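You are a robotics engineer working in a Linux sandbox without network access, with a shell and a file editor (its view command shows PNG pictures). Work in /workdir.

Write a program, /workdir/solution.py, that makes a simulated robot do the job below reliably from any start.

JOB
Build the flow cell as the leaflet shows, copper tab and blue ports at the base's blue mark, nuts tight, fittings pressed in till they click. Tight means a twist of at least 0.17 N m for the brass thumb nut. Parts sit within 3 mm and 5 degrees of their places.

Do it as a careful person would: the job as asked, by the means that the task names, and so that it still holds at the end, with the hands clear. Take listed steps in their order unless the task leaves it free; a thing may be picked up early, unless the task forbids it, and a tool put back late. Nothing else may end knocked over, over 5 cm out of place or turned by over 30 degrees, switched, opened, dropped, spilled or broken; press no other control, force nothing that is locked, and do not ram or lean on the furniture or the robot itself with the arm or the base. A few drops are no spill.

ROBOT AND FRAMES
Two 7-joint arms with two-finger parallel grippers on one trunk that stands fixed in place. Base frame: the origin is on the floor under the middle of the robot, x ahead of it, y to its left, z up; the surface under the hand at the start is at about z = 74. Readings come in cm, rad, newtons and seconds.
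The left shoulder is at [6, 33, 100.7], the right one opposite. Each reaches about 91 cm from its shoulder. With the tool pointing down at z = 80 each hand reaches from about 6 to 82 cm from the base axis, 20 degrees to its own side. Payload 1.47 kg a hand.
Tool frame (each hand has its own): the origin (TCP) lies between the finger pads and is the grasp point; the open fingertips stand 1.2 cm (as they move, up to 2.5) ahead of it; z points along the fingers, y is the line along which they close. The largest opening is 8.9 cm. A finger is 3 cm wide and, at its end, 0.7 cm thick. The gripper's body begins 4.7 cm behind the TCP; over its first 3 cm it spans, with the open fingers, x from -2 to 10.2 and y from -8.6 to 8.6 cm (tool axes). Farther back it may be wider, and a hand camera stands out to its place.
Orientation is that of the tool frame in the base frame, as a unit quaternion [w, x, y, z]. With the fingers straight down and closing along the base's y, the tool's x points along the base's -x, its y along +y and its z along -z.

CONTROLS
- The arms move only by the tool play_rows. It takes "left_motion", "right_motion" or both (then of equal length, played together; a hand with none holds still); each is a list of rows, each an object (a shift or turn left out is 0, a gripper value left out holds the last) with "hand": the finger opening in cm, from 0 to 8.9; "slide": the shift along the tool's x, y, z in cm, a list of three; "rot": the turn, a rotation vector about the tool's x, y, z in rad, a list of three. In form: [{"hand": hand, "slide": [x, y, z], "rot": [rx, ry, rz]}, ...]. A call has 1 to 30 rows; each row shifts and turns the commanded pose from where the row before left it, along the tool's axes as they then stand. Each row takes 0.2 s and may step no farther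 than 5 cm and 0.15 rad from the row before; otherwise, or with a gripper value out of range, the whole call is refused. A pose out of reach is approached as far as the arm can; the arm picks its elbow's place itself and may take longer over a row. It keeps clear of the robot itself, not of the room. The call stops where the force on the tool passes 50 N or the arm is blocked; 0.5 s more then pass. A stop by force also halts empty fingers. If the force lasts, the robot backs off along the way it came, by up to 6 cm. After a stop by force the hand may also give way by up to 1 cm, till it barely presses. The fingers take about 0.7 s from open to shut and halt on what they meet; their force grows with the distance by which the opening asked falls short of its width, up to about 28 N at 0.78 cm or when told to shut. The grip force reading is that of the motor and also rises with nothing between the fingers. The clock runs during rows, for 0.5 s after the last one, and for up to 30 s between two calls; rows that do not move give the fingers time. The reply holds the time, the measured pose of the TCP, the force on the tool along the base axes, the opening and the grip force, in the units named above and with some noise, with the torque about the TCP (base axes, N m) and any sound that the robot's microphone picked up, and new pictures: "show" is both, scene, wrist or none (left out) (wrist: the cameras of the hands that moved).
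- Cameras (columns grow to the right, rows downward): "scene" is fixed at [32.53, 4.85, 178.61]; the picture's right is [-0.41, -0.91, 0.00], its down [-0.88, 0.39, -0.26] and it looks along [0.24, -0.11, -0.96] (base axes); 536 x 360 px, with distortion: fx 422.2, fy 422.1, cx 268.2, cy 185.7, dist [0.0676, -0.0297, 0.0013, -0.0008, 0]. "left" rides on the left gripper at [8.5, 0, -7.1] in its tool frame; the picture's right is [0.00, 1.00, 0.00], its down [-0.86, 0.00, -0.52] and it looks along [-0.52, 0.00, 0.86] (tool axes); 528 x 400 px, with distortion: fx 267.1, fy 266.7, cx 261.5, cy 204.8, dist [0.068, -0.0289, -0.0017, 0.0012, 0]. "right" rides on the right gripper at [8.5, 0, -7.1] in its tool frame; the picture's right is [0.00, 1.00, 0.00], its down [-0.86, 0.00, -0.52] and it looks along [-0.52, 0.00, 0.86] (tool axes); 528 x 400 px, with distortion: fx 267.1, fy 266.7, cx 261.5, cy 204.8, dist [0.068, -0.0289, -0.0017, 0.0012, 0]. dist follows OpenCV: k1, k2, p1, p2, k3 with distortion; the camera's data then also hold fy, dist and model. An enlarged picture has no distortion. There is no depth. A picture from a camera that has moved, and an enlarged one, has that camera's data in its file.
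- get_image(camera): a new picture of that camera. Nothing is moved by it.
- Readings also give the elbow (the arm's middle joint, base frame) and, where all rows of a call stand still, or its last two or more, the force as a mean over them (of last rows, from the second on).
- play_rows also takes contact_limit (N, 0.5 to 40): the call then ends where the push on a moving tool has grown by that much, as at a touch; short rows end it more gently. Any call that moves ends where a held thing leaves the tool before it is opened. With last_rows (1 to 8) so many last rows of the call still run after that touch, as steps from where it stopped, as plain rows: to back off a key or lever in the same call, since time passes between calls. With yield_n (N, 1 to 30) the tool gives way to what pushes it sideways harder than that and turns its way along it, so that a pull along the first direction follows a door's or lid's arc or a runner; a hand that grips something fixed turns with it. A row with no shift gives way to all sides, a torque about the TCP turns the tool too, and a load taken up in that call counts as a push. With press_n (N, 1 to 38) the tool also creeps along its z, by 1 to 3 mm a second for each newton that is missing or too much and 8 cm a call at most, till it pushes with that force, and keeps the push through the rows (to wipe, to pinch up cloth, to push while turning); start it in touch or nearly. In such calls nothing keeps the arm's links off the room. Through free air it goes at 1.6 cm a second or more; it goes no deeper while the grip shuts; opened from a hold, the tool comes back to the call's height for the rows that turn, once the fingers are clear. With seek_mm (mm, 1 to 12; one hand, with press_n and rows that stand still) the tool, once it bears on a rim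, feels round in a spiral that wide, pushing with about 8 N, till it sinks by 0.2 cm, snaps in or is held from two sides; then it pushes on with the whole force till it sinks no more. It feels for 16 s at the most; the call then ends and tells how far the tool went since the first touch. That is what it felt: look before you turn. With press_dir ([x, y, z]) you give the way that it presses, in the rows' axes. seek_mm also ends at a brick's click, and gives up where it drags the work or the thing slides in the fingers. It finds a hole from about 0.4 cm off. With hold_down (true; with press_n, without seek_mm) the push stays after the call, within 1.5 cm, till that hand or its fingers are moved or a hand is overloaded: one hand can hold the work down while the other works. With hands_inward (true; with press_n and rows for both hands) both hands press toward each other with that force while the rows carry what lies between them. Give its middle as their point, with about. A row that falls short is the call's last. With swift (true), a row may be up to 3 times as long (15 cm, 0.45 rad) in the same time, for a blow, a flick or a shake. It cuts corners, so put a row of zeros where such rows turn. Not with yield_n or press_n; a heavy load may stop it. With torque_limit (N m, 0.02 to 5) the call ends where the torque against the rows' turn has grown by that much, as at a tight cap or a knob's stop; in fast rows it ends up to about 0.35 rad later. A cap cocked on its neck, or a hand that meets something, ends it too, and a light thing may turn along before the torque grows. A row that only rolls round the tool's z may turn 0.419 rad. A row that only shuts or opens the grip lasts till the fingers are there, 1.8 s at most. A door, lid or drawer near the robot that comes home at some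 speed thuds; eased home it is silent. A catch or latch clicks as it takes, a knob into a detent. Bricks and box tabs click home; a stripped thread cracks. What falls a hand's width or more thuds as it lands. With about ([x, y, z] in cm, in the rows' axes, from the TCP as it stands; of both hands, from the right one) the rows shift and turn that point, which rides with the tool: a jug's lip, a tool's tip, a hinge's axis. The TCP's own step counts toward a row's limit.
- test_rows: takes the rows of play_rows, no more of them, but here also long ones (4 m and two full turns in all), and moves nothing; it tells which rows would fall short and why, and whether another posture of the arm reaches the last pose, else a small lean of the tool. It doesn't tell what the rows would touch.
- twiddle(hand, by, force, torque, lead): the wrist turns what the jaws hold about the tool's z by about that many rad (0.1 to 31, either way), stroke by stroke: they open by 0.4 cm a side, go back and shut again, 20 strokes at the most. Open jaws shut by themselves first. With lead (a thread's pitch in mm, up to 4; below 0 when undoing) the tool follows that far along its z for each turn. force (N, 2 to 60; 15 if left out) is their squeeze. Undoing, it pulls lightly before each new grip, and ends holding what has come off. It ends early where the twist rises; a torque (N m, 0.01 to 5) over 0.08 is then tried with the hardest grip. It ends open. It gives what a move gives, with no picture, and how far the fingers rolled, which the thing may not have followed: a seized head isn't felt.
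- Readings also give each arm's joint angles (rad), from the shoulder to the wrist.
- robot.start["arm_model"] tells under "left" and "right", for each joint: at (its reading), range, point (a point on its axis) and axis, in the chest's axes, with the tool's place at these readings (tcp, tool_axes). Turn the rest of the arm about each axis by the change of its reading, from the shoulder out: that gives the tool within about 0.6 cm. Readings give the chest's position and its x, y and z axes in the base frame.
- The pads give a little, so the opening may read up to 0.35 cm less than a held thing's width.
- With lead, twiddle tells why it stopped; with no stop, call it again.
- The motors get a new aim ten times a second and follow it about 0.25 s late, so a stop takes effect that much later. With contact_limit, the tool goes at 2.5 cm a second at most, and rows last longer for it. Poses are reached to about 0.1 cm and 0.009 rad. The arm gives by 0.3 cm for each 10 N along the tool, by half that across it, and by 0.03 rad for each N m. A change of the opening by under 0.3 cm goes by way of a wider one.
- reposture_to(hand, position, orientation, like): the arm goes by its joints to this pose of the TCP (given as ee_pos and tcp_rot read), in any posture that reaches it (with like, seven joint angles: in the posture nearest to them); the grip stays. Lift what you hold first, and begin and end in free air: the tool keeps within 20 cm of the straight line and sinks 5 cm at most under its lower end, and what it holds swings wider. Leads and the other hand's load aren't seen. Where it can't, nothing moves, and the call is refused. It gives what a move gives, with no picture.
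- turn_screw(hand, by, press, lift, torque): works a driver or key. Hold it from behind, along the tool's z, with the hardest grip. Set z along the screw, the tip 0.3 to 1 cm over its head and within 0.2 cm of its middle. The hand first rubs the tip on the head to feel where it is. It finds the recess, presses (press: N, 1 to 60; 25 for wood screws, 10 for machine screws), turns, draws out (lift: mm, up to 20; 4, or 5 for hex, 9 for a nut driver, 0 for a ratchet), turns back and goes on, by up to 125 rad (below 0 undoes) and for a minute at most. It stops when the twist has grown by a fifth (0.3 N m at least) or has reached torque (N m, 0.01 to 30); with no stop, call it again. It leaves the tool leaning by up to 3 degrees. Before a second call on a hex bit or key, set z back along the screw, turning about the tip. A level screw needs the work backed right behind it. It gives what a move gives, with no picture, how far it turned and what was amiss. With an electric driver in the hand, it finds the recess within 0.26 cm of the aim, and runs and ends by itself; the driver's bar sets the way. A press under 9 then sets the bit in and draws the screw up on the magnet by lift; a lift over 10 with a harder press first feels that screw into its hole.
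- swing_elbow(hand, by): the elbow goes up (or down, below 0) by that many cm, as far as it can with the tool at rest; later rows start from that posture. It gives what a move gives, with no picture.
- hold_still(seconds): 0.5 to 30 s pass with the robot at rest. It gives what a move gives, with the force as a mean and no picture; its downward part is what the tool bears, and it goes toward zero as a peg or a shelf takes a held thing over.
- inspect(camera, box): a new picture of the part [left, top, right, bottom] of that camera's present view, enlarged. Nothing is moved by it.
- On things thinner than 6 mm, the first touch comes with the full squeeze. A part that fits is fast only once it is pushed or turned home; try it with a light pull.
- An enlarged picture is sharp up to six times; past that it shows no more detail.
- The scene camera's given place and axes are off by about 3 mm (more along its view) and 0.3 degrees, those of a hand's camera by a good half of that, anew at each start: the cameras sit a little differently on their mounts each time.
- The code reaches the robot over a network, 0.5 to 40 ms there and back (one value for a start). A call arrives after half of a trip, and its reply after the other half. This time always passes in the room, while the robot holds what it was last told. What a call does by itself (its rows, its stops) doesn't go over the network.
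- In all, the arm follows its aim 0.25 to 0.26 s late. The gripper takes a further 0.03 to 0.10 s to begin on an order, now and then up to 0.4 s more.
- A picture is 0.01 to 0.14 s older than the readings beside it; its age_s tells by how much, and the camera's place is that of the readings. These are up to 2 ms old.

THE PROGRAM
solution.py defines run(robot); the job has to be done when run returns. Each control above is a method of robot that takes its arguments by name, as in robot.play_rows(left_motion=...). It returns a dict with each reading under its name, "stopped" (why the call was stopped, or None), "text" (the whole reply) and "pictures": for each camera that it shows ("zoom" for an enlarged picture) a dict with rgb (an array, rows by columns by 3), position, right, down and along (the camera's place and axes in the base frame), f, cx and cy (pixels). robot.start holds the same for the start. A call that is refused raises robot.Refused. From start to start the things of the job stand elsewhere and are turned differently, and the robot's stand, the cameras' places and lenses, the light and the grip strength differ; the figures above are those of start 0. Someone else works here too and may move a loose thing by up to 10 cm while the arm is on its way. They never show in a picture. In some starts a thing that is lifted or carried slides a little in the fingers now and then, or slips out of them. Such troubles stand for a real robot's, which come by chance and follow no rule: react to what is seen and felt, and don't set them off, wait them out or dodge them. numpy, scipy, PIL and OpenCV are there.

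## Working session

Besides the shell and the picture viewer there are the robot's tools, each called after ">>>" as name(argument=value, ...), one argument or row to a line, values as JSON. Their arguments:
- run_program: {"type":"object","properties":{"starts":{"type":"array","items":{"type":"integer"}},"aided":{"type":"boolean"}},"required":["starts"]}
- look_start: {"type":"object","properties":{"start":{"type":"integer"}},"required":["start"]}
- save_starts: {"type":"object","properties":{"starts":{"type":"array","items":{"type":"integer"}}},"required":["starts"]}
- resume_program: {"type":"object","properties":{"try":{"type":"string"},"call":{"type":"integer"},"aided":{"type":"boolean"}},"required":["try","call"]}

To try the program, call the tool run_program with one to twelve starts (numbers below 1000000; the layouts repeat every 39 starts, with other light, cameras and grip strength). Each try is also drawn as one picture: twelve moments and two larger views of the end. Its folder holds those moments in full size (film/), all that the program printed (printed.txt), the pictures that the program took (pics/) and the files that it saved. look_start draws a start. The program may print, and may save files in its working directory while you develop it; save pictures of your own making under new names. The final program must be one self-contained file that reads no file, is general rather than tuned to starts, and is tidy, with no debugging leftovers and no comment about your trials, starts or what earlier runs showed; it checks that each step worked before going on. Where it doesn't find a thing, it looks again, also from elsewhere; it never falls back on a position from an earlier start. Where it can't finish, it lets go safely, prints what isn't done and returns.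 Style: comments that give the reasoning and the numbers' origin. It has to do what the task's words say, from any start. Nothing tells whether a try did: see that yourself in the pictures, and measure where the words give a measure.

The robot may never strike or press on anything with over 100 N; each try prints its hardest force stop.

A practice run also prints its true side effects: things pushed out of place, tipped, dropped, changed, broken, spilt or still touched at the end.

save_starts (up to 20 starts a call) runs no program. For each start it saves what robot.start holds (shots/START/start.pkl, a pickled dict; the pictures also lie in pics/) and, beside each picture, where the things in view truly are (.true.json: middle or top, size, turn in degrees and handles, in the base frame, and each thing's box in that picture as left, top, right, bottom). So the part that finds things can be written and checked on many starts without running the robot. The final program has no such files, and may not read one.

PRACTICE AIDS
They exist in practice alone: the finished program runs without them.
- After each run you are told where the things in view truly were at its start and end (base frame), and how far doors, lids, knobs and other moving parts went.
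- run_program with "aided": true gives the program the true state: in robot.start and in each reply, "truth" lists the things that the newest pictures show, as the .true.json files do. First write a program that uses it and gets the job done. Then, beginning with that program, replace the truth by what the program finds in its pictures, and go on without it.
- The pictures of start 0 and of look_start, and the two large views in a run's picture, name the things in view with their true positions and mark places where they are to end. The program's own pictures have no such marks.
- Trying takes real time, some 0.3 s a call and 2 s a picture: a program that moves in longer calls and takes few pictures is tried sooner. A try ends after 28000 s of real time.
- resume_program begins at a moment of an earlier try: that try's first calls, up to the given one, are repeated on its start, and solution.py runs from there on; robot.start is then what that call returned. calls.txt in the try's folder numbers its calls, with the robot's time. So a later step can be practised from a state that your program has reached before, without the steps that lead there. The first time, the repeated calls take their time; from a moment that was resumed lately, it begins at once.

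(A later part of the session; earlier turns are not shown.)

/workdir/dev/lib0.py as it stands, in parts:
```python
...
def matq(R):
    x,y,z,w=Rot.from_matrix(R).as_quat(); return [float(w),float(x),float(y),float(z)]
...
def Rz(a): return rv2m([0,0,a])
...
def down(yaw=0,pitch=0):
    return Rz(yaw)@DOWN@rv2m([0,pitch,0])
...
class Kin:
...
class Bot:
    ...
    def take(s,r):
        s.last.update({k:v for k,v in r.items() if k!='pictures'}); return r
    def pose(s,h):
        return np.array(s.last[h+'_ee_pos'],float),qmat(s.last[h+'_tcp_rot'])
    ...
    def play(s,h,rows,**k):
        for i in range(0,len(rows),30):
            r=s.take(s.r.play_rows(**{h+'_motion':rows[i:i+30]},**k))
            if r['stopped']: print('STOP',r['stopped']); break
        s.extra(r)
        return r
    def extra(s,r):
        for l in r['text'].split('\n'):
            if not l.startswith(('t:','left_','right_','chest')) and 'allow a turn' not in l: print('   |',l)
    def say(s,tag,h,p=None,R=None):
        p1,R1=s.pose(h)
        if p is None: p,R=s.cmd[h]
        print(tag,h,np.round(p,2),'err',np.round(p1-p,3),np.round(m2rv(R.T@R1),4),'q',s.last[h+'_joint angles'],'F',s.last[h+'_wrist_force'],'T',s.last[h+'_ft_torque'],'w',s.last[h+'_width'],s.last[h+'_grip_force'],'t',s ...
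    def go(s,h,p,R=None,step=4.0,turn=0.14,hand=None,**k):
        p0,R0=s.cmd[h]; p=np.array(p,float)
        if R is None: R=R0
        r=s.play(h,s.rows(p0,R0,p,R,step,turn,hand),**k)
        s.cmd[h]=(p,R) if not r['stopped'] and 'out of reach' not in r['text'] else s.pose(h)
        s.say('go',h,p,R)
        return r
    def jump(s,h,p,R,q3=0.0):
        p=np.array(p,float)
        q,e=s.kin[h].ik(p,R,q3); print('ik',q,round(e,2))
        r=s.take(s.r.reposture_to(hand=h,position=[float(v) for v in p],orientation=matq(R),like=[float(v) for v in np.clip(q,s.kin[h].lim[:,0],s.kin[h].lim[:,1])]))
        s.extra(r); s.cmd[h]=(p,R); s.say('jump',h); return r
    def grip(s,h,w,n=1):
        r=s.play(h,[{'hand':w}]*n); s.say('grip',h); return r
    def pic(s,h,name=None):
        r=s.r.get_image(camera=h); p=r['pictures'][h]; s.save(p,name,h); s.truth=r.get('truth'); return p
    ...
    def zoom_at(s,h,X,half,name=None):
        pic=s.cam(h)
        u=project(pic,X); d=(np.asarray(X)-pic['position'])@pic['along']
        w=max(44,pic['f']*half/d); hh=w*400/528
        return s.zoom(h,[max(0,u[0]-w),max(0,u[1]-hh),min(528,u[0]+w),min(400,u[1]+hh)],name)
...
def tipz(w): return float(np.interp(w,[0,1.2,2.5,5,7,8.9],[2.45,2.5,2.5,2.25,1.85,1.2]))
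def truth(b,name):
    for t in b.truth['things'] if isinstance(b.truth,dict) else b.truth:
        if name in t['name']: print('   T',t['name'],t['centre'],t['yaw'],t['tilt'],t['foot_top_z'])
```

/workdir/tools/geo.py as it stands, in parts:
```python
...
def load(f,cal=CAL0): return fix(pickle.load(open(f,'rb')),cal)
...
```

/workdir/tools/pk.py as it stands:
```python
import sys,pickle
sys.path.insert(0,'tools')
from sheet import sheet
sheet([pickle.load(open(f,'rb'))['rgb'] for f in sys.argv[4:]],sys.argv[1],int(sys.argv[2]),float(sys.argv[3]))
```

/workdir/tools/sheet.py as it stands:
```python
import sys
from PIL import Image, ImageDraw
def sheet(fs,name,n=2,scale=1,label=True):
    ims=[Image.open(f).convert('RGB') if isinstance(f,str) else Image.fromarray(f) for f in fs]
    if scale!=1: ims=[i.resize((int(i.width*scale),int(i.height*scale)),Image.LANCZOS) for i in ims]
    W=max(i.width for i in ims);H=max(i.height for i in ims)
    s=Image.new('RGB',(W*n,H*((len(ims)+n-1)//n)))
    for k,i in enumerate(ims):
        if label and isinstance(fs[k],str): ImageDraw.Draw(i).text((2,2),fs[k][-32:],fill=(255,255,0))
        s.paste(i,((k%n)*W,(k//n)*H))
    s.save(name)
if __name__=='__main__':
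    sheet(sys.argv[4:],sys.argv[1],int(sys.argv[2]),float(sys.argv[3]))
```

View /workdir/pics/a.png

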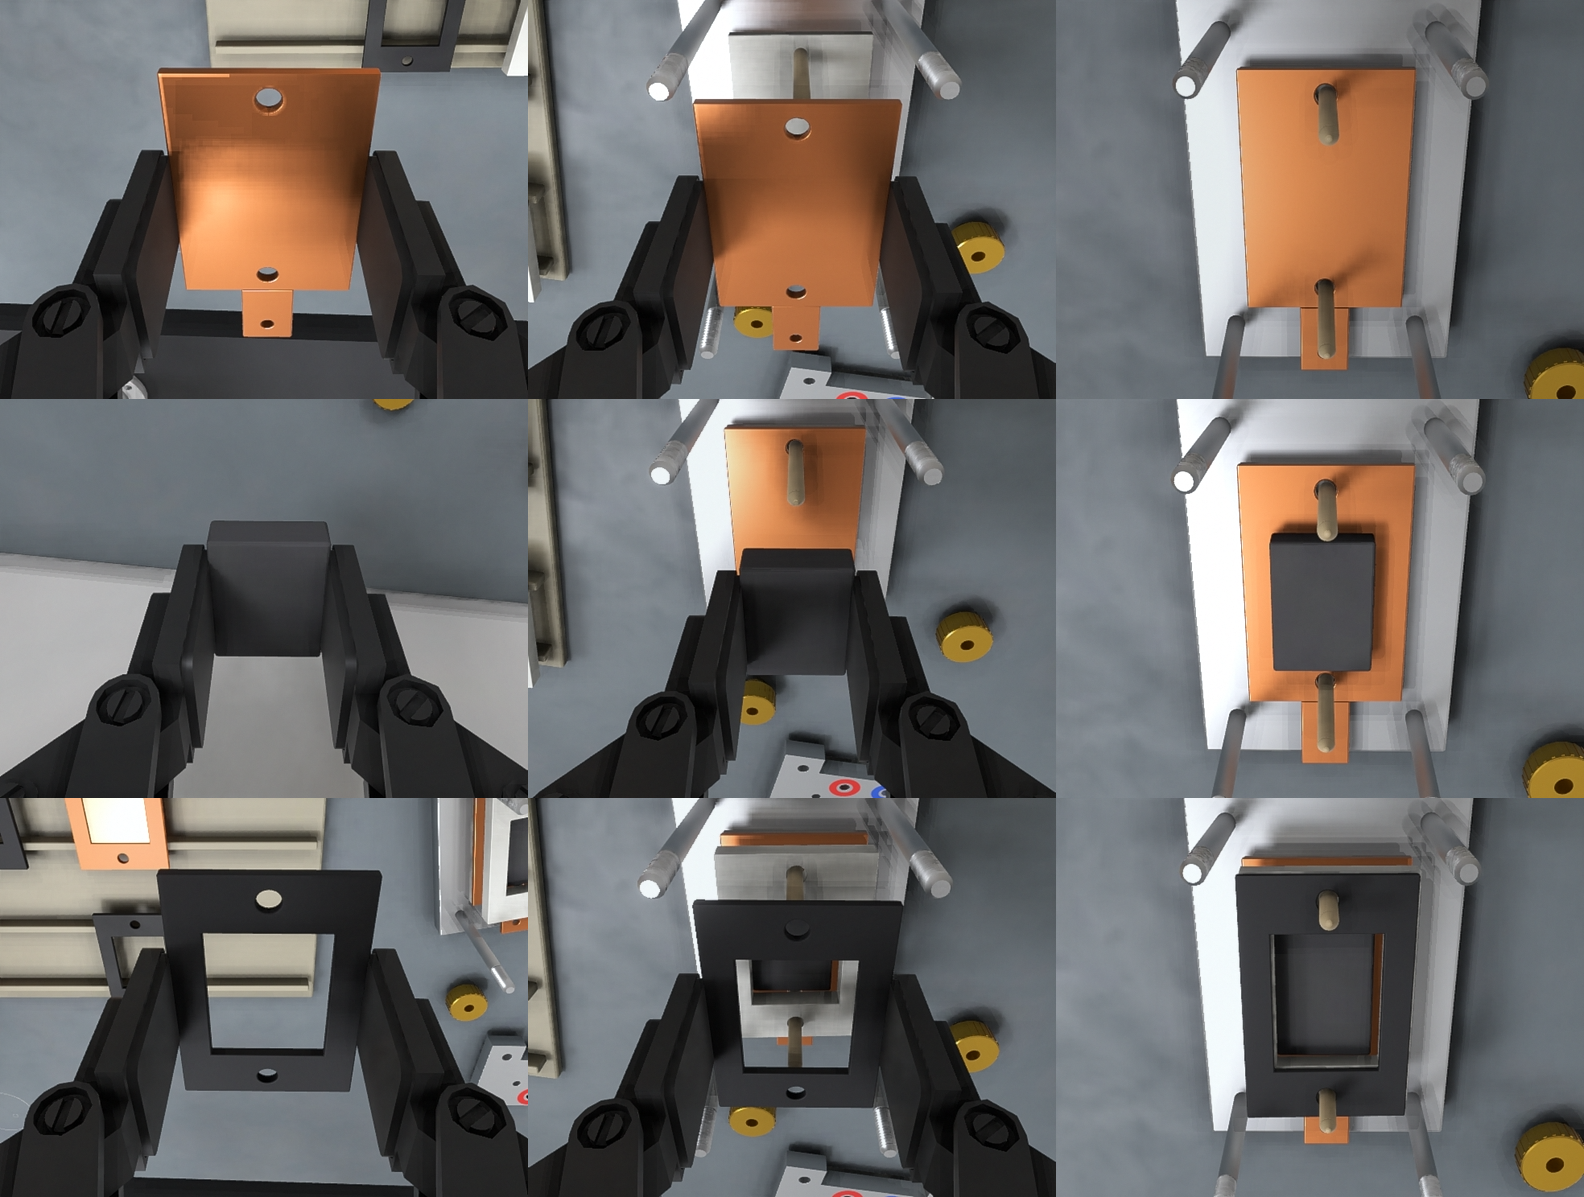

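View /workdir/pics/b.png

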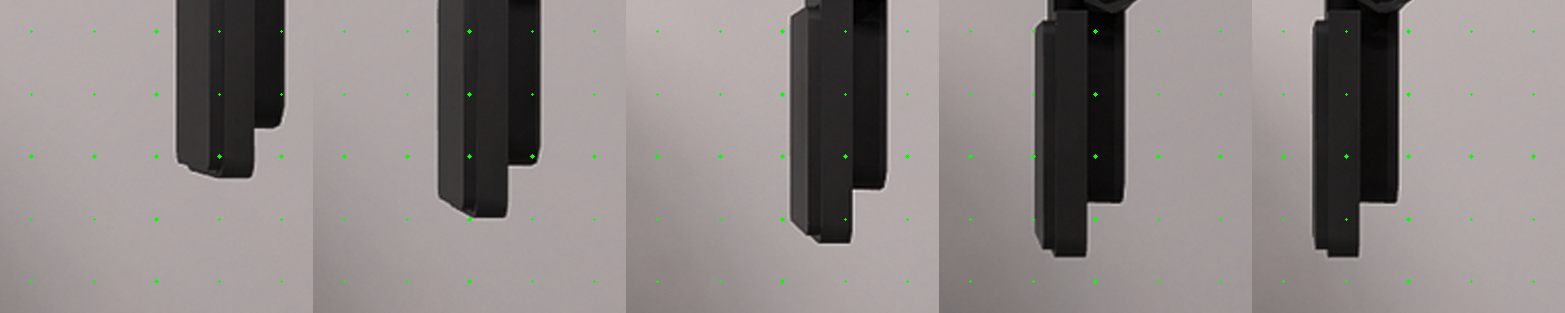

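```bash
cd /workdir; cat > dev/e5.py <<'E'
def run(robot):
    b=Bot(robot); t0=time.time()
    h='right'; D=np.radians
    b.go('left',[35,35,105])
    P=np.array([58,-12,92.]); R=down(D(-60))
    b.jump(h,P,R)
    def rows(d,n): return [{'slide':[0,0,d/n]}]*n
    for name,mk,kw in [('1x2',lambda s:rows(2*s,1),{}),('4x.5',lambda s:rows(2*s,4),{}),('10x.2',lambda s:rows(2*s,10),{}),('20x.1',lambda s:rows(2*s,20),{}),
                    ('big+tiny',lambda s:rows(1.98*s,1)+rows(0.02*s,1),{}),('big+3tiny',lambda s:rows(1.94*s,1)+rows(0.06*s,3),{}),('big+3zero',lambda s:rows(2*s,1)+[{}]*3,{}),
                    ('10x.2 cl',lambda s:rows(2*s,10),{'contact_limit':8}),('1x2 cl',lambda s:rows(2*s,1),{'contact_limit':8}),('4x.5 yield',lambda s:rows(2*s,4),{'yield_n':4})]:
        E=[]; b.take(robot.reposture_to(hand=h,position=list(map(float,P)),orientation=matq(R),like=b.last[h+'_joint angles'])); t=b.last['t']
        for i in range(12):
            s=1 if i%2==0 else -1
            b.play(h,mk(s),**kw); E.append(b.pose(h)[0]-P+([0,0,2] if s==1 else 0))
        E=np.array(E); print(name,'rms',np.sqrt((E**2).mean(0)),'max',np.abs(E).max(0),'dt',round((b.last['t']-t)/12,2))
    print('real',time.time()-t0)
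E
cat dev/lib0.py dev/e5.py > solution.py
```

```text
(no output)
```

>>> run_program(
  starts=[0,1,2],
  aided=true,
)

```text
start 0: the program ran to its end; ended at 227 s after 132 calls; force stops 0; side effects: none; picture: runs/008_start0/film.png
truly, at the start (base frame, cm): cell base middle [58.4, -12.0, 78.2], turned 15.0 degrees; copper cathode middle [46.8, 16.8, 75.6], turned -177.0 degrees; black gasket middle [48.5, 8.9, 75.6], turned -177.0 degrees; white flow frame middle [69.7, 2.1, 75.9], turned 3.0 degrees; black gasket middle [59.4, 1.5, 75.6], turned 3.0 degrees; orange membrane middle [58.9, 9.5, 75.6], turned 3.0 degrees; black gasket middle [69.3, 10.1, 75.6], turned 3.0 degrees; white flow frame middle [49.0, 0.9, 75.9], turned -177.0 degrees; black gasket middle [58.4, 17.5, 75.6], turned 3.0 degrees; titanium anode middle [70.0, 18.2, 75.6], turned 3.0 degrees; carbon felt pad middle [49.4, -41.2, 74.5], turned -83.0 degrees; cell end plate middle [37.9, -22.1, 74.7], turned 92.0 degrees; brass thumb nut middle [45.7, -13.1, 74.8], turned 9.0 degrees; brass thumb nut middle [53.5, -22.2, 74.8], turned 69.0 degrees; brass thumb nut middle [64.1, -25.1, 74.8], turned 36.0 degrees; brass thumb nut middle [55.8, -39.1, 74.8], turned 66.0 degrees
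truly, at the end (base frame, cm): cell base middle [58.4, -12.0, 78.2], turned 15.0 degrees; copper cathode middle [46.8, 16.8, 75.6], turned -177.0 degrees; black gasket middle [48.5, 8.9, 75.6], turned -177.0 degrees; white flow frame middle [69.7, 2.1, 75.9], turned 3.0 degrees; black gasket middle [59.4, 1.5, 75.6], turned 3.0 degrees; orange membrane middle [58.9, 9.5, 75.6], turned 3.0 degrees; black gasket middle [69.3, 10.1, 75.6], turned 3.0 degrees; white flow frame middle [49.0, 0.9, 75.9], turned -177.0 degrees; black gasket middle [58.4, 17.5, 75.6], turned 3.0 degrees; titanium anode middle [70.0, 18.2, 75.6], turned 3.0 degrees; carbon felt pad middle [49.4, -41.2, 74.5], turned -83.0 degrees; cell end plate middle [37.9, -22.1, 74.7], turned 92.0 degrees; brass thumb nut middle [45.7, -13.1, 74.8], turned 9.0 degrees; brass thumb nut middle [53.5, -22.2, 74.8], turned 69.0 degrees; brass thumb nut middle [64.1, -25.1, 74.8], turned 36.0 degrees; brass thumb nut middle [55.8, -39.1, 74.8], turned 66.0 degrees
go left [ 35.  35. 105.] err [ 0.1   0.06 -0.11] [ 0.002  0.    -0.002] q [0.508, -0.723, -0.41, 2.363, -0.267, 1.463, -2.916] F [-1.0, -0.6, 0.7] T [-0.03, -0.05, 0.03] w 8.86 0.1 t 1.7
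ik [ 0.384  0.342  0.     1.736  0.     1.063 -1.71 ] 0.01
jump right [ 58. -12.  92.] err [ 0.05 -0.01 -0.05] [-0.003  0.004  0.002] q [0.374, 0.342, 0.01, 1.737, -0.002, 1.061, -1.709] F [0.7, 0.5, -0.4] T [-0.02, 0.01, 0.04] w 8.91 0.1 t 3.7
1x2 rms [0.153 0.141 0.086] max [0.22 0.24 0.19] dt 0.88
4x.5 rms [0.085 0.058 0.053] max [0.21 0.14 0.09] dt 1.33
10x.2 rms [0.068 0.055 0.028] max [0.16 0.13 0.07] dt 2.52
20x.1 rms [0.058 0.06  0.054] max [0.14 0.14 0.11] dt 4.53
big+tiny rms [0.068 0.078 0.046] max [0.11 0.18 0.09] dt 0.92
big+3tiny rms [0.061 0.06  0.055] max [0.1  0.09 0.11] dt 1.32
big+3zero rms [0.061 0.061 0.067] max [0.11 0.1  0.1 ] dt 1.32
10x.2 cl rms [0.063 0.059 0.059] max [0.12 0.15 0.17] dt 2.53
1x2 cl rms [0.048 0.12  0.091] max [0.09 0.26 0.17] dt 1.32
4x.5 yield rms [0.026 0.017 0.034] max [0.05 0.03 0.07] dt 1.32
real 126.16362714767456

start 1: the program ran to its end; ended at 226 s after 132 calls; force stops 0; side effects: none; picture: runs/008_start1/film.png
truly, at the start (base frame, cm): cell base middle [58.6, -14.4, 78.2], turned -47.0 degrees; copper cathode middle [50.4, 15.5, 75.6], turned 176.0 degrees; black gasket middle [51.1, 7.4, 75.6], turned 176.0 degrees; white flow frame middle [71.3, -1.9, 75.9], turned -4.0 degrees; black gasket middle [60.9, -1.2, 75.6], turned -4.0 degrees; orange membrane middle [61.4, 6.8, 75.6], turned -4.0 degrees; black gasket middle [71.8, 6.1, 75.6], turned -4.0 degrees; white flow frame middle [50.6, -0.6, 75.9], turned 176.0 degrees; black gasket middle [61.9, 14.8, 75.6], turned -4.0 degrees; titanium anode middle [73.5, 14.0, 75.6], turned -4.0 degrees; carbon felt pad middle [90.4, -35.9, 74.5], turned -79.0 degrees; cell end plate middle [44.3, -29.9, 74.7], turned 81.0 degrees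; brass thumb nut middle [74.0, -16.3, 74.8], turned 48.0 degrees; brass thumb nut middle [57.3, -27.2, 74.8], turned -164.0 degrees; brass thumb nut middle [62.6, -38.3, 74.8], turned 143.0 degrees; brass thumb nut middle [65.6, -33.3, 74.8], turned 50.0 degrees
truly, at the end (base frame, cm): cell base middle [58.6, -14.4, 78.2], turned -47.0 degrees; copper cathode middle [50.4, 15.5, 75.6], turned 176.0 degrees; black gasket middle [51.1, 7.4, 75.6], turned 176.0 degrees; white flow frame middle [71.3, -1.9, 75.9], turned -4.0 degrees; black gasket middle [60.9, -1.2, 75.6], turned -4.0 degrees; orange membrane middle [61.4, 6.8, 75.6], turned -4.0 degrees; black gasket middle [71.8, 6.1, 75.6], turned -4.0 degrees; white flow frame middle [50.6, -0.6, 75.9], turned 176.0 degrees; black gasket middle [61.9, 14.8, 75.6], turned -4.0 degrees; titanium anode middle [73.5, 14.0, 75.6], turned -4.0 degrees; carbon felt pad middle [90.4, -35.9, 74.5], turned -79.0 degrees; cell end plate middle [44.3, -29.9, 74.7], turned 81.0 degrees; brass thumb nut middle [74.0, -16.3, 74.8], turned 48.0 degrees; brass thumb nut middle [57.3, -27.2, 74.8], turned -164.0 degrees; brass thumb nut middle [62.6, -38.3, 74.8], turned 143.0 degrees; brass thumb nut middle [65.6, -33.3, 74.8], turned 50.0 degrees
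go left [ 35.  35. 105.] err [-0.08  0.03 -0.04] [0. 0. 0.] q [0.412, -0.705, -0.342, 2.368, -0.22, 1.45, -2.967] F [-0.7, 0.3, -0.7] T [-0.02, -0.02, -0.01] w 8.88 0.0 t 2.7
ik [ 0.383  0.342  0.     1.737 -0.     1.063 -1.711] 0.01
jump right [ 58. -12.  92.] err [ 0.04  0.03 -0.06] [-0.001 -0.002  0.003] q [0.344, 0.342, 0.047, 1.737, -0.019, 1.059, -1.696] F [0.6, -0.3, 0.1] T [0.02, 0.02, 0.02] w 8.86 0.0 t 4.6
1x2 rms [0.062 0.073 0.066] max [0.11 0.19 0.14] dt 0.77
4x.5 rms [0.053 0.055 0.058] max [0.17 0.09 0.12] dt 1.32
10x.2 rms [0.036 0.05  0.044] max [0.06 0.08 0.08] dt 2.52
20x.1 rms [0.049 0.041 0.058] max [0.09 0.08 0.11] dt 4.52
big+tiny rms [0.053 0.052 0.031] max [0.11 0.1  0.07] dt 0.92
big+3tiny rms [0.046 0.046 0.042] max [0.11 0.1  0.06] dt 1.33
big+3zero rms [0.056 0.041 0.037] max [0.1  0.09 0.07] dt 1.32
10x.2 cl rms [0.044 0.05  0.052] max [0.1  0.1  0.11] dt 2.52
1x2 cl rms [0.048 0.063 0.062] max [0.09 0.14 0.12] dt 1.32
4x.5 yield rms [0.021 0.012 0.026] max [0.05 0.02 0.05] dt 1.32
real 120.0745620727539

start 2: the program ran to its end; ended at 224 s after 132 calls; force stops 0; side effects: none; picture: runs/008_start2/film.png
truly, at the start (base frame, cm): cell base middle [65.6, -9.5, 78.2], turned 18.0 degrees; copper cathode middle [51.2, 19.6, 75.6], turned 175.0 degrees; black gasket middle [51.7, 11.5, 75.6], turned 175.0 degrees; white flow frame middle [71.8, 1.8, 75.9], turned -5.0 degrees; black gasket middle [61.4, 2.7, 75.6], turned -5.0 degrees; orange membrane middle [62.1, 10.7, 75.6], turned -5.0 degrees; black gasket middle [72.4, 9.8, 75.6], turned -5.0 degrees; white flow frame middle [51.0, 3.5, 75.9], turned 175.0 degrees; black gasket middle [62.7, 18.6, 75.6], turned -5.0 degrees; titanium anode middle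 [74.3, 17.7, 75.6], turned -5.0 degrees; carbon felt pad middle [48.9, -34.8, 74.5], turned -63.0 degrees; cell end plate middle [47.2, -20.1, 74.7], turned -172.0 degrees; brass thumb nut middle [61.6, -20.2, 74.8], turned 99.0 degrees; brass thumb nut middle [57.5, -26.3, 74.8], turned 88.0 degrees; brass thumb nut middle [62.5, -31.0, 74.8], turned -1.0 degrees; brass thumb nut middle [54.6, -33.0, 74.8], turned 29.0 degrees
truly, at the end (base frame, cm): cell base middle [65.6, -9.5, 78.2], turned 18.0 degrees; copper cathode middle [51.2, 19.6, 75.6], turned 175.0 degrees; black gasket middle [51.7, 11.5, 75.6], turned 175.0 degrees; white flow frame middle [71.8, 1.8, 75.9], turned -5.0 degrees; black gasket middle [61.4, 2.7, 75.6], turned -5.0 degrees; orange membrane middle [62.1, 10.7, 75.6], turned -5.0 degrees; black gasket middle [72.4, 9.8, 75.6], turned -5.0 degrees; white flow frame middle [51.0, 3.5, 75.9], turned 175.0 degrees; black gasket middle [62.7, 18.6, 75.6], turned -5.0 degrees; titanium anode middle [74.3, 17.7, 75.6], turned -5.0 degrees; carbon felt pad middle [48.9, -34.8, 74.5], turned -63.0 degrees; cell end plate middle [47.2, -20.1, 74.7], turned -172.0 degrees; brass thumb nut middle [61.6, -20.2, 74.8], turned 99.0 degrees; brass thumb nut middle [57.5, -26.3, 74.8], turned 88.0 degrees; brass thumb nut middle [62.5, -31.0, 74.8], turned -1.0 degrees; brass thumb nut middle [54.6, -33.0, 74.8], turned 29.0 degrees
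go left [ 35.  35. 105.] err [-0.07  0.01 -0.07] [0.002 0.    0.002] q [0.826, -0.848, -0.595, 2.349, -0.431, 1.548, -2.728] F [-0.1, 0.8, -0.3] T [0.0, 0.01, 0.03] w 8.89 0.0 t 1.8
ik [ 0.384  0.342  0.     1.737  0.     1.063 -1.711] 0.01
jump right [ 58. -12.  92.] err [ 0.   -0.05 -0.04] [ 0.002 -0.001  0.003] q [0.363, 0.344, 0.024, 1.735, -0.012, 1.065, -1.7] F [-0.3, -0.3, 0.8] T [0.0, -0.02, -0.01] w 8.89 0.1 t 3.9
1x2 rms [0.05  0.038 0.056] max [0.09 0.07 0.12] dt 0.73
4x.5 rms [0.037 0.035 0.037] max [0.07 0.06 0.08] dt 1.31
10x.2 rms [0.025 0.046 0.026] max [0.05 0.07 0.06] dt 2.52
20x.1 rms [0.031 0.026 0.035] max [0.09 0.05 0.07] dt 4.51
big+tiny rms [0.037 0.033 0.045] max [0.07 0.07 0.08] dt 0.91
big+3tiny rms [0.022 0.022 0.032] max [0.05 0.04 0.07] dt 1.32
big+3zero rms [0.046 0.03  0.028] max [0.09 0.05 0.05] dt 1.31
10x.2 cl rms [0.032 0.033 0.039] max [0.07 0.08 0.07] dt 2.51
1x2 cl rms [0.04  0.03  0.053] max [0.1  0.06 0.11] dt 1.31
4x.5 yield rms [0.032 0.024 0.039] max [0.06 0.05 0.07] dt 1.31
real 121.67607188224792
```

```bash
cd /workdir; for R in $(ls -d runs/*|tail -3); do tail -11 $R/printed.txt; done
```

```text
1x2 rms [0.153 0.141 0.086] max [0.22 0.24 0.19] dt 0.88
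4x.5 rms [0.085 0.058 0.053] max [0.21 0.14 0.09] dt 1.33
10x.2 rms [0.068 0.055 0.028] max [0.16 0.13 0.07] dt 2.52
20x.1 rms [0.058 0.06  0.054] max [0.14 0.14 0.11] dt 4.53
big+tiny rms [0.068 0.078 0.046] max [0.11 0.18 0.09] dt 0.92
big+3tiny rms [0.061 0.06  0.055] max [0.1  0.09 0.11] dt 1.32
big+3zero rms [0.061 0.061 0.067] max [0.11 0.1  0.1 ] dt 1.32
10x.2 cl rms [0.063 0.059 0.059] max [0.12 0.15 0.17] dt 2.53
1x2 cl rms [0.048 0.12  0.091] max [0.09 0.26 0.17] dt 1.32
4x.5 yield rms [0.026 0.017 0.034] max [0.05 0.03 0.07] dt 1.32
real 126.16362714767456
1x2 rms [0.062 0.073 0.066] max [0.11 0.19 0.14] dt 0.77
4x.5 rms [0.053 0.055 0.058] max [0.17 0.09 0.12] dt 1.32
10x.2 rms [0.036 0.05  0.044] max [0.06 0.08 0.08] dt 2.52
20x.1 rms [0.049 0.041 0.058] max [0.09 0.08 0.11] dt 4.52
big+tiny rms [0.053 0.052 0.031] max [0.11 0.1  0.07] dt 0.92
big+3tiny rms [0.046 0.046 0.042] max [0.11 0.1  0.06] dt 1.33
big+3zero rms [0.056 0.041 0.037] max [0.1  0.09 0.07] dt 1.32
10x.2 cl rms [0.044 0.05  0.052] max [0.1  0.1  0.11] dt 2.52
1x2 cl rms [0.048 0.063 0.062] max [0.09 0.14 0.12] dt 1.32
4x.5 yield rms [0.021 0.012 0.026] max [0.05 0.02 0.05] dt 1.32
real 120.0745620727539
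1x2 rms [0.05  0.038 0.056] max [0.09 0.07 0.12] dt 0.73
4x.5 rms [0.037 0.035 0.037] max [0.07 0.06 0.08] dt 1.31
10x.2 rms [0.025 0.046 0.026] max [0.05 0.07 0.06] dt 2.52
20x.1 rms [0.031 0.026 0.035] max [0.09 0.05 0.07] dt 4.51
big+tiny rms [0.037 0.033 0.045] max [0.07 0.07 0.08] dt 0.91
big+3tiny rms [0.022 0.022 0.032] max [0.05 0.04 0.07] dt 1.32
big+3zero rms [0.046 0.03  0.028] max [0.09 0.05 0.05] dt 1.31
10x.2 cl rms [0.032 0.033 0.039] max [0.07 0.08 0.07] dt 2.51
1x2 cl rms [0.04  0.03  0.053] max [0.1  0.06 0.11] dt 1.31
4x.5 yield rms [0.032 0.024 0.039] max [0.06 0.05 0.07] dt 1.31
real 121.67607188224792
```

```bash
cd /workdir; cat > dev/e4.py <<'E'
def run(robot):
    b=Bot(robot); t0=time.time(); D=np.radians
    B=np.array([58.36,-12.06]); by=D(15)
    park={'left':[30,35,105],'right':[35,-33,105]}
    def move(h,xy,z,yaw,th,w,zs,yaw2,name,below=0.35,to=B,H=88):
        zt=z-below+tipz(w)
        b.jump(h,[*xy,H],down(yaw)); b.go(h,[*xy,zt+2],hand=w+1.4)
        b.go(h,[*xy,zt],step=0.5,yield_n=5,contact_limit=8); b.grip(h,w-0.8)
        b.go(h,[*xy,zt+1.5],step=0.75); b.go(h,[*xy,H])
        b.jump(h,[*to,H],down(yaw2)); off=tipz(w)-below
        b.go(h,[*to,(82.8 if name=='end' else 81.2)+off],yield_n=5)
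        zz=zs+off+max(0,below)+0.05
        r=b.go(h,[*to,zz],step=0.5,contact_limit=10,yield_n=2)
        b.grip(h,w+1.0); b.go(h,[*to,H]); b.zoom_at(h,[*to,zs],7,name+'_done'); print('real',name,time.time()-t0)
    b.jump('left',park['left'],down(D(90)))
    move('right',[48.04,16.85],75.5,D(183),0.3,5,75.95,D(195),'cu')
    move('right',[48.5,8.9],75.5,D(183),0.3,5,76.25,D(195),'g1')
    move('right',[49.4,-41.2],74.0,D(-83),1,3,76.25,D(195),'felt',below=-0.35)
    move('right',[49.0,0.9],75.5,D(183),0.8,5,76.55,D(195),'f1',below=0)
    move('right',[59.4,1.5],75.5,D(183),0.3,5,77.35,D(195),'g2')
    move('right',[58.9,9.5],75.5,D(183),0.3,5,77.65,D(195),'mem')
    b.jump('right',park['right'],down(D(-90)))
    move('left',[58.4,17.5],75.5,D(3),0.3,5,77.95,D(15),'g3')
    move('left',[69.7,2.1],75.5,D(3),0.8,5,78.25,D(15),'f2',below=0,H=86)
    move('left',[69.3,10.1],75.5,D(3),0.3,5,79.05,D(15),'g4')
    move('left',[68.8,18.14],75.5,D(3),0.3,5,79.35,D(15),'an')
    b.jump('left',park['left'],down(D(90)))
    move('right',[37.87,-22.175],74.0,D(92.4+180),1.4,5.4,79.65,D(195),'end',below=-0.3)
    b.pic('scene'); truth(b,'')
E
cat dev/lib0.py dev/e4.py > solution.py
```

```text
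(no output)
```

>>> run_program(
  starts=[0],
  aided=true,
)

```text
start 0: the program ran to its end; ended at 172 s after 136 calls; force stops 0; side effects: none; picture: runs/009_start0/film.png
truly, at the start (base frame, cm): cell base middle [58.4, -12.0, 78.2], turned 15.0 degrees; copper cathode middle [46.8, 16.8, 75.6], turned -177.0 degrees; black gasket middle [48.5, 8.9, 75.6], turned -177.0 degrees; white flow frame middle [69.7, 2.1, 75.9], turned 3.0 degrees; black gasket middle [59.4, 1.5, 75.6], turned 3.0 degrees; orange membrane middle [58.9, 9.5, 75.6], turned 3.0 degrees; black gasket middle [69.3, 10.1, 75.6], turned 3.0 degrees; white flow frame middle [49.0, 0.9, 75.9], turned -177.0 degrees; black gasket middle [58.4, 17.5, 75.6], turned 3.0 degrees; titanium anode middle [70.0, 18.2, 75.6], turned 3.0 degrees; carbon felt pad middle [49.4, -41.2, 74.5], turned -83.0 degrees; cell end plate middle [37.9, -22.1, 74.7], turned 92.0 degrees; brass thumb nut middle [45.7, -13.1, 74.8], turned 9.0 degrees; brass thumb nut middle [53.5, -22.2, 74.8], turned 69.0 degrees; brass thumb nut middle [64.1, -25.1, 74.8], turned 36.0 degrees; brass thumb nut middle [55.8, -39.1, 74.8], turned 66.0 degrees
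truly, at the end (base frame, cm): cell base middle [58.4, -12.0, 78.2], turned 15.0 degrees; copper cathode middle [57.2, -12.4, 76.1], turned -165.0 degrees; black gasket middle [58.5, -12.0, 76.4], turned -165.0 degrees; white flow frame middle [58.5, -12.0, 78.6], turned 15.0 degrees; black gasket middle [58.4, -12.1, 77.5], turned 15.0 degrees; orange membrane middle [58.5, -12.0, 77.8], turned 15.0 degrees; black gasket middle [58.4, -12.0, 79.2], turned 15.0 degrees; white flow frame middle [58.5, -12.0, 77.0], turned -165.0 degrees; black gasket middle [58.4, -12.0, 78.1], turned 15.0 degrees; titanium anode middle [59.6, -11.7, 79.5], turned 16.0 degrees; cell end plate middle [58.7, -11.9, 82.6], turned 15.0 degrees; brass thumb nut middle [45.7, -13.1, 74.8], turned 9.0 degrees; brass thumb nut middle [53.5, -22.2, 74.8], turned 69.0 degrees; brass thumb nut middle [64.1, -25.1, 74.8], turned 36.0 degrees; brass thumb nut middle [55.8, -39.1, 74.8], turned 66.0 degrees; blue hose fitting middle [72.1, -9.0, 75.8], turned -163.0 degrees
ht [ 37.87 -22.18  88.  ] err [-0.22  -0.075  0.16 ] [0.003 0.    0.002] q [0.323, -0.335, 0.003, 2.641, 0.002, 0.84, -1.283] F [0.4, -0.8, -2.7] T [-0.03, -0.03, 0.01] w 5.41 27.8 t 166.0
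ik [0.38  0.397 0.    1.776 0.    0.969 0.119] 0.0
jump right [ 58.36 -12.06  88.  ] err [ 0.02  0.   -0.04] [ 0.001 -0.004 -0.001] q [0.346, 0.401, 0.038, 1.772, -0.017, 0.974, 0.127] F [-1.3, -0.3, -2.1] T [-0.01, 0.04, 0.02] w 5.41 27.8 t 168.3
go right [ 58.36 -12.06  85.27] err [0.08 0.   0.12] [-0.001  0.004 -0.003] q [0.346, 0.433, 0.038, 1.805, -0.021, 0.902, 0.129] F [-0.5, 0.3, -1.7] T [-0.01, -0.01, 0.02] w 5.41 27.8 t 169.0
STOP stopped in row 4 (right hand): the force on the tool changed by as much as was asked; the commanded pose now lies on the row's line, as far along as the tool got
   | stopped in row 4 (right hand): the force on the tool changed by as much as was asked; the commanded pose now lies on the row's line, as far along as the tool got
go right [ 58.36 -12.06  82.17] err [0.08 0.03 2.42] [ 0.001  0.006 -0.003] q [0.346, 0.445, 0.04, 1.812, -0.021, 0.881, 0.129] F [-0.4, -0.1, -2.4] T [0.0, -0.04, 0.01] w 5.41 27.7 t 170.3
grip right [ 58.44 -12.03  84.59] err [0.02 0.   0.02] [0. 0. 0.] q [0.346, 0.445, 0.04, 1.81, -0.021, 0.883, 0.129] F [-0.4, 0.2, 0.3] T [0.0, -0.01, -0.03] w 6.34 0.0 t 171.2
go right [ 58.36 -12.06  88.  ] err [ 0.15 -0.07 -0.13] [0. 0. 0.] q [0.342, 0.4, 0.042, 1.778, -0.019, 0.96, 0.124] F [-0.9, -0.1, -0.6] T [0.02, 0.01, 0.01] w 6.34 0.1 t 171.9
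real end 130.00931096076965
   T cell base [58.4, -12.0, 78.2] 15.0 0 [74.0, 82.3]
   T copper cathode [57.2, -12.4, 76.1] -165.0 0 [76.0, 76.3]
   T black gasket [58.5, -12.0, 76.4] -165.0 0 [76.3, 76.6]
   T white flow frame [58.5, -12.0, 78.6] 15.0 0 [78.2, 79.0]
   T black gasket [58.4, -12.1, 77.5] 15.0 0 [77.4, 77.7]
   T orange membrane [58.5, -12.0, 77.8] 15.0 0 [77.7, 78.0]
   T black gasket [58.4, -12.0, 79.2] 15.0 0 [79.0, 79.3]
   T white flow frame [58.5, -12.0, 77.0] -165.0 0 [76.6, 77.4]
   T black gasket [58.4, -12.0, 78.1] 15.0 0 [77.9, 78.2]
   T titanium anode [59.6, -11.7, 79.5] 16.0 0 [79.3, 79.6]
   T carbon felt pad [58.5, -12.0, 76.8] -165.0 0 [76.3, 77.3]
   T cell end plate [58.7, -11.9, 82.6] 15.0 0 [81.9, 83.3]
   T brass thumb nut [45.7, -13.1, 74.8] 9.0 0 [74.0, 75.6]
   T brass thumb nut [53.5, -22.2, 74.8] 69.0 0 [74.0, 75.6]
   T brass thumb nut [64.1, -25.1, 74.8] 36.0 0 [74.0, 75.6]
   T brass thumb nut [55.8, -39.1, 74.8] 66.0 0 [74.0, 75.6]
```

```bash
cd /workdir; R=$(ls -d runs/*|tail -1); grep -v "^ik\|^jump" $R/printed.txt | sed 's/ q \[[^]]*\]//' | cut -c1-170 | grep -B3 "^real" | grep -v "^--" | awk 'NR%4==1 || NR%4==0'; grep -c STOP $R/printed.txt; tail -2 $R/calls.txt; python tools/pk.py pics/a.png 3 0.8 $R/{cu,g1,felt,f1,mem,f2,g4,an,end}_done.pkl
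```

```text
go right [ 58.36 -12.06  78.25] err [ 0.08  0.01 -0.06] [ 0.004 -0.002  0.001] F [0.6, 0.8, -0.7] T [-0.01, 0.01, 0.03] w 4.98 27.6 t 17.6
real cu 13.56006908416748
go right [ 58.36 -12.06  78.55] err [ 0.01  0.   -0.02] [ 0.004 -0.002  0.001] F [0.7, 0.6, 1.4] T [0.01, 0.01, -0.01] w 5.0 24.3 t 31.5
real g1 23.859418392181396
go right [ 58.36 -12.06  79.1 ] err [-0.02  0.01  0.15] [-0.003  0.004 -0.001] F [-0.2, 0.4, 2.8] T [-0.05, 0.04, -0.02] w 3.01 27.0 t 49.0
real felt 36.86838150024414
go right [ 58.36 -12.06  78.85] err [0.36 0.08 0.83] [-0.004  0.012 -0.001] F [-0.1, -0.2, 1.6] T [0.02, -0.07, 0.0] w 4.99 27.5 t 63.4
real f1 48.74487924575806
go right [ 58.36 -12.06  79.65] err [ 0.08  0.02 -0.02] [-0.002 -0.002  0.001] F [0.6, -0.4, 1.0] T [0.02, -0.05, 0.01] w 5.0 25.1 t 79.2
real g2 60.97707223892212
go right [ 58.36 -12.06  79.95] err [0.28 0.1  0.07] [0.    0.    0.001] F [1.8, -0.8, 0.4] T [0.02, -0.03, 0.03] w 5.01 24.5 t 93.5
real mem 72.10344576835632
go left [ 58.36 -12.06  80.25] err [-0.1  -0.07  1.82] [0.002 0.    0.001] F [-0.7, 1.6, 0.3] T [0.02, 0.06, 0.04] w 4.99 25.1 t 112.2
real g3 84.76685047149658
go left [ 58.36 -12.06  80.55] err [-0.09 -0.08  1.9 ] [-0.004 -0.001 -0.001] F [-0.1, 0.0, -1.3] T [0.01, 0.02, 0.0] w 4.99 27.5 t 124.3
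real f2 94.07942128181458
go left [ 58.36 -12.06  81.35] err [0.1  0.08 0.1 ] [ 0.002  0.    -0.001] F [1.7, -0.8, 2.7] T [-0.01, -0.01, 0.05] w 4.99 25.0 t 138.9
real g4 106.19865870475769
go left [ 58.36 -12.06  81.65] err [0.06 0.08 0.1 ] [-0.002 -0.    -0.001] F [-0.6, -0.7, 0.7] T [-0.02, 0.02, 0.06] w 4.99 19.7 t 153.2
real an 117.50486040115356
go right [ 58.36 -12.06  82.17] err [0.08 0.03 2.42] [ 0.001  0.006 -0.003] F [-0.4, -0.1, -2.4] T [0.0, -0.04, 0.01] w 5.41 27.7 t 170.3
real end 130.00931096076965
4
135 172.0 s inspect
136 172.0 s get_image
```

View /workdir/pics/a.png

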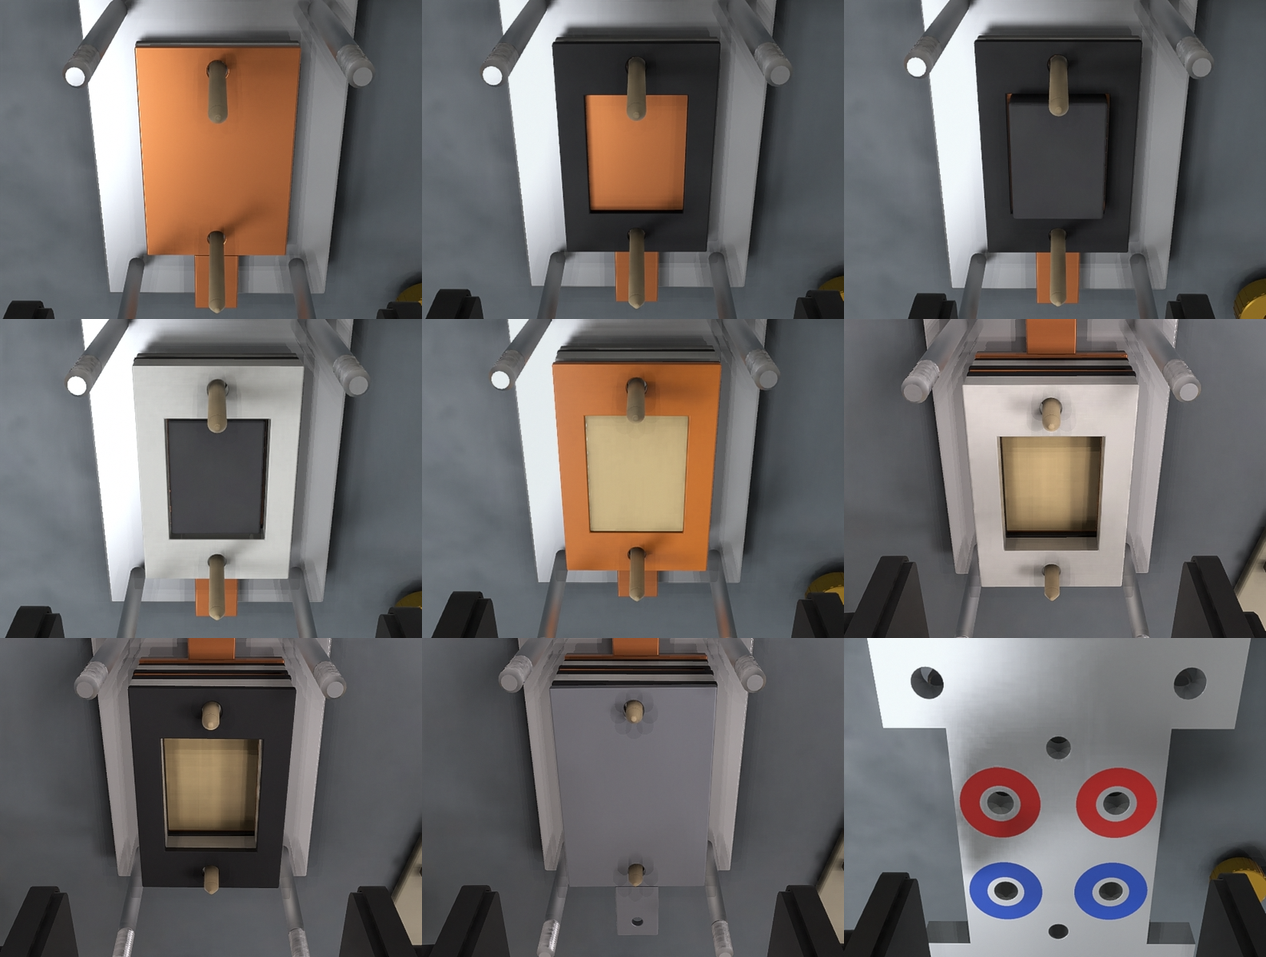

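```bash
cd /workdir; cat > dev/e6.py <<'E'
def run(robot):
    b=Bot(robot); t0=time.time(); D=np.radians; h='right'
    st=pickle.load(open('/workdir/shots/0/start.pkl','rb')); b.kin={k:Kin(st,k) for k in('left','right')}
    B=np.array([58.43,-12.02]); M=Rz(D(15))[:2,:2]
    R=down(D(195)); b.cmd[h]=(np.array([58.36,-12.06,88]),R)
    b.go(h,[58.7,-11.9,86],hand=7); b.go(h,[58.7,-11.9,84.5],yield_n=10,step=0.5); b.grip(h,4.5)
    b.go(h,[58.7,-11.9,85.4],yield_n=10,step=0.5); b.go(h,[*B,85.4],yield_n=10,step=0.5)
    b.go(h,[*B,82.1],yield_n=10,step=0.5,contact_limit=10); b.grip(h,6.5); b.go(h,[*B,92]); b.zoom_at(h,[*B,81],8,'end')
    b.pic('scene'); truth(b,'plate'); truth(b,'base')
    nut=np.array([53.5,-22.2]); rod=B+M@[-4.6,-3.0]; yaw=D(-120)
    b.jump(h,[*nut,88],down(yaw)); b.go(h,[*nut,79],hand=4); b.go(h,[*nut,74.35+2.5],yield_n=10,step=0.5,contact_limit=8); b.grip(h,1.7)
    b.go(h,[*nut,88]); b.go(h,[*rod,88]); b.go(h,[*rod,85.8],yield_n=10); b.zoom_at(h,[*rod,83],4,'nut_over')
    b.go(h,[*rod,83],yield_n=10,step=0.25,contact_limit=5); b.pic(h); truth(b,'nut')
    for i in range(5):
        t=time.time()
        r=b.take(robot.twiddle(hand=h,by=31,lead=1.0,torque=0.22)); b.extra(r); b.say('tw',h); print('real',time.time()-t)
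        b.pic(h); truth(b,'nut'); b.zoom_at(h,[*rod,82],4,f'nut{i}')
E
cat dev/lib0.py dev/e6.py > solution.py
```

```text
(no output)
```

>>> resume_program(
  try="009_start0",
  call=136,
  aided=true,
)

```text
start 0: the program ran to its end; ended at 364 s after 35 calls; force stops 0; side effects: none; picture: runs/010_start0/film.png
truly, at the start (base frame, cm): cell base middle [58.4, -12.0, 78.2], turned 15.0 degrees; copper cathode middle [46.8, 16.8, 75.6], turned -177.0 degrees; black gasket middle [48.5, 8.9, 75.6], turned -177.0 degrees; white flow frame middle [69.7, 2.1, 75.9], turned 3.0 degrees; black gasket middle [59.4, 1.5, 75.6], turned 3.0 degrees; orange membrane middle [58.9, 9.5, 75.6], turned 3.0 degrees; black gasket middle [69.3, 10.1, 75.6], turned 3.0 degrees; white flow frame middle [49.0, 0.9, 75.9], turned -177.0 degrees; black gasket middle [58.4, 17.5, 75.6], turned 3.0 degrees; titanium anode middle [70.0, 18.2, 75.6], turned 3.0 degrees; carbon felt pad middle [49.4, -41.2, 74.5], turned -83.0 degrees; cell end plate middle [37.9, -22.1, 74.7], turned 92.0 degrees; brass thumb nut middle [45.7, -13.1, 74.8], turned 9.0 degrees; brass thumb nut middle [53.5, -22.2, 74.8], turned 69.0 degrees; brass thumb nut middle [64.1, -25.1, 74.8], turned 36.0 degrees; brass thumb nut middle [55.8, -39.1, 74.8], turned 66.0 degrees
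truly, at the end (base frame, cm): cell base middle [58.4, -12.1, 78.2], turned 15.0 degrees; copper cathode middle [57.1, -12.3, 76.1], turned -165.0 degrees; black gasket middle [58.4, -12.0, 76.4], turned -166.0 degrees; white flow frame middle [58.4, -12.1, 78.3], turned 15.0 degrees; black gasket middle [58.3, -12.0, 77.5], turned 15.0 degrees; orange membrane middle [58.3, -12.1, 77.8], turned 14.0 degrees; black gasket middle [58.4, -12.1, 78.9], turned 14.0 degrees; white flow frame middle [58.4, -12.1, 77.0], turned -166.0 degrees; black gasket middle [57.9, -7.9, 76.1], turned 15.0 degrees; titanium anode middle [59.5, -11.8, 79.2], turned 15.0 degrees; cell end plate middle [58.4, -12.1, 80.0], turned 15.0 degrees; brass thumb nut middle [45.7, -13.1, 74.8], turned 9.0 degrees; brass thumb nut middle [54.7, -16.1, 81.8], turned 70.0 degrees; brass thumb nut middle [64.1, -25.1, 74.8], turned 36.0 degrees; blue hose fitting middle [72.1, -9.0, 75.8], turned -163.0 degrees; blue hose fitting middle [71.2, -31.4, 76.5], turned 90.0 degrees
ss thumb nut [45.7, -13.1, 74.8] 9.0 0 [74.0, 75.6]
   T brass thumb nut [54.7, -16.1, 82.1] 31.0 0 [81.3, 82.9]
   T brass thumb nut [64.1, -25.1, 74.8] 36.0 0 [74.0, 75.6]
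   T brass thumb nut [55.8, -39.1, 74.8] 66.0 0 [74.0, 75.6]
   | fingers rolled: 17.645
   | strokes: 8
   | stopped: the twist at the wrist rose to the torque asked for
tw right [ 54.78 -16.06  84.29] err [-0.11 -0.03 -0.58] [0.004 0.013 2.197] q [0.407, 0.311, -0.075, 2.046, 0.031, 0.777, 1.461] F [0.2, 0.9, 0.5] T [-0.02, -0.02, 0.04] w 3.64 0.1 t 328.5
real 66.94797205924988
   T brass thumb nut [45.7, -13.1, 74.8] 9.0 0 [74.0, 75.6]
   T brass thumb nut [54.7, -16.1, 81.8] 70.0 0 [81.0, 82.6]
   T brass thumb nut [64.1, -25.1, 74.8] 36.0 0 [74.0, 75.6]
   T brass thumb nut [55.8, -39.1, 74.8] 66.0 0 [74.0, 75.6]
   | fingers rolled: 0.035
   | strokes: 2
   | stopped: the twist at the wrist rose to the torque asked for
tw right [ 54.78 -16.06  84.29] err [-0.13 -0.02 -0.59] [0.002 0.007 2.236] q [0.412, 0.314, -0.08, 2.04, 0.033, 0.784, 1.496] F [-0.2, 0.3, 0.5] T [0.0, 0.03, -0.03] w 3.73 0.0 t 339.7
real 10.414474725723267
   T brass thumb nut [45.7, -13.1, 74.8] 9.0 0 [74.0, 75.6]
   T brass thumb nut [54.7, -16.1, 81.8] 70.0 0 [81.0, 82.6]
   T brass thumb nut [64.1, -25.1, 74.8] 36.0 0 [74.0, 75.6]
   T brass thumb nut [55.8, -39.1, 74.8] 66.0 0 [74.0, 75.6]
   | fingers rolled: 0.0
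   | strokes: 2
   | stopped: the twist at the wrist rose to the torque asked for
tw right [ 54.78 -16.06  84.29] err [-0.12 -0.03 -0.61] [-0.     0.006  2.257] q [0.414, 0.316, -0.084, 2.039, 0.033, 0.787, 1.518] F [-1.0, -0.1, -0.3] T [-0.04, -0.02, 0.01] w 3.66 0.1 t 351.4
real 10.649693012237549
   T brass thumb nut [45.7, -13.1, 74.8] 9.0 0 [74.0, 75.6]
   T brass thumb nut [54.7, -16.1, 81.8] 70.0 0 [81.0, 82.6]
   T brass thumb nut [64.1, -25.1, 74.8] 36.0 0 [74.0, 75.6]
   T brass thumb nut [55.8, -39.1, 74.8] 66.0 0 [74.0, 75.6]
   | fingers rolled: 0.384
   | strokes: 2
   | stopped: the twist at the wrist rose to the torque asked for
tw right [ 54.78 -16.06  84.29] err [-0.11 -0.08 -0.63] [-0.003  0.005  2.777] q [0.483, 0.319, -0.157, 2.035, 0.065, 0.791, 2.018] F [-0.5, -0.4, 0.0] T [0.01, 0.02, -0.02] w 3.72 0.0 t 364.4
real 10.595046281814575
   T brass thumb nut [45.7, -13.1, 74.8] 9.0 0 [74.0, 75.6]
   T brass thumb nut [54.7, -16.1, 81.8] 70.0 0 [81.0, 82.6]
   T brass thumb nut [64.1, -25.1, 74.8] 36.0 0 [74.0, 75.6]
   T brass thumb nut [55.8, -39.1, 74.8] 66.0 0 [74.0, 75.6]
```

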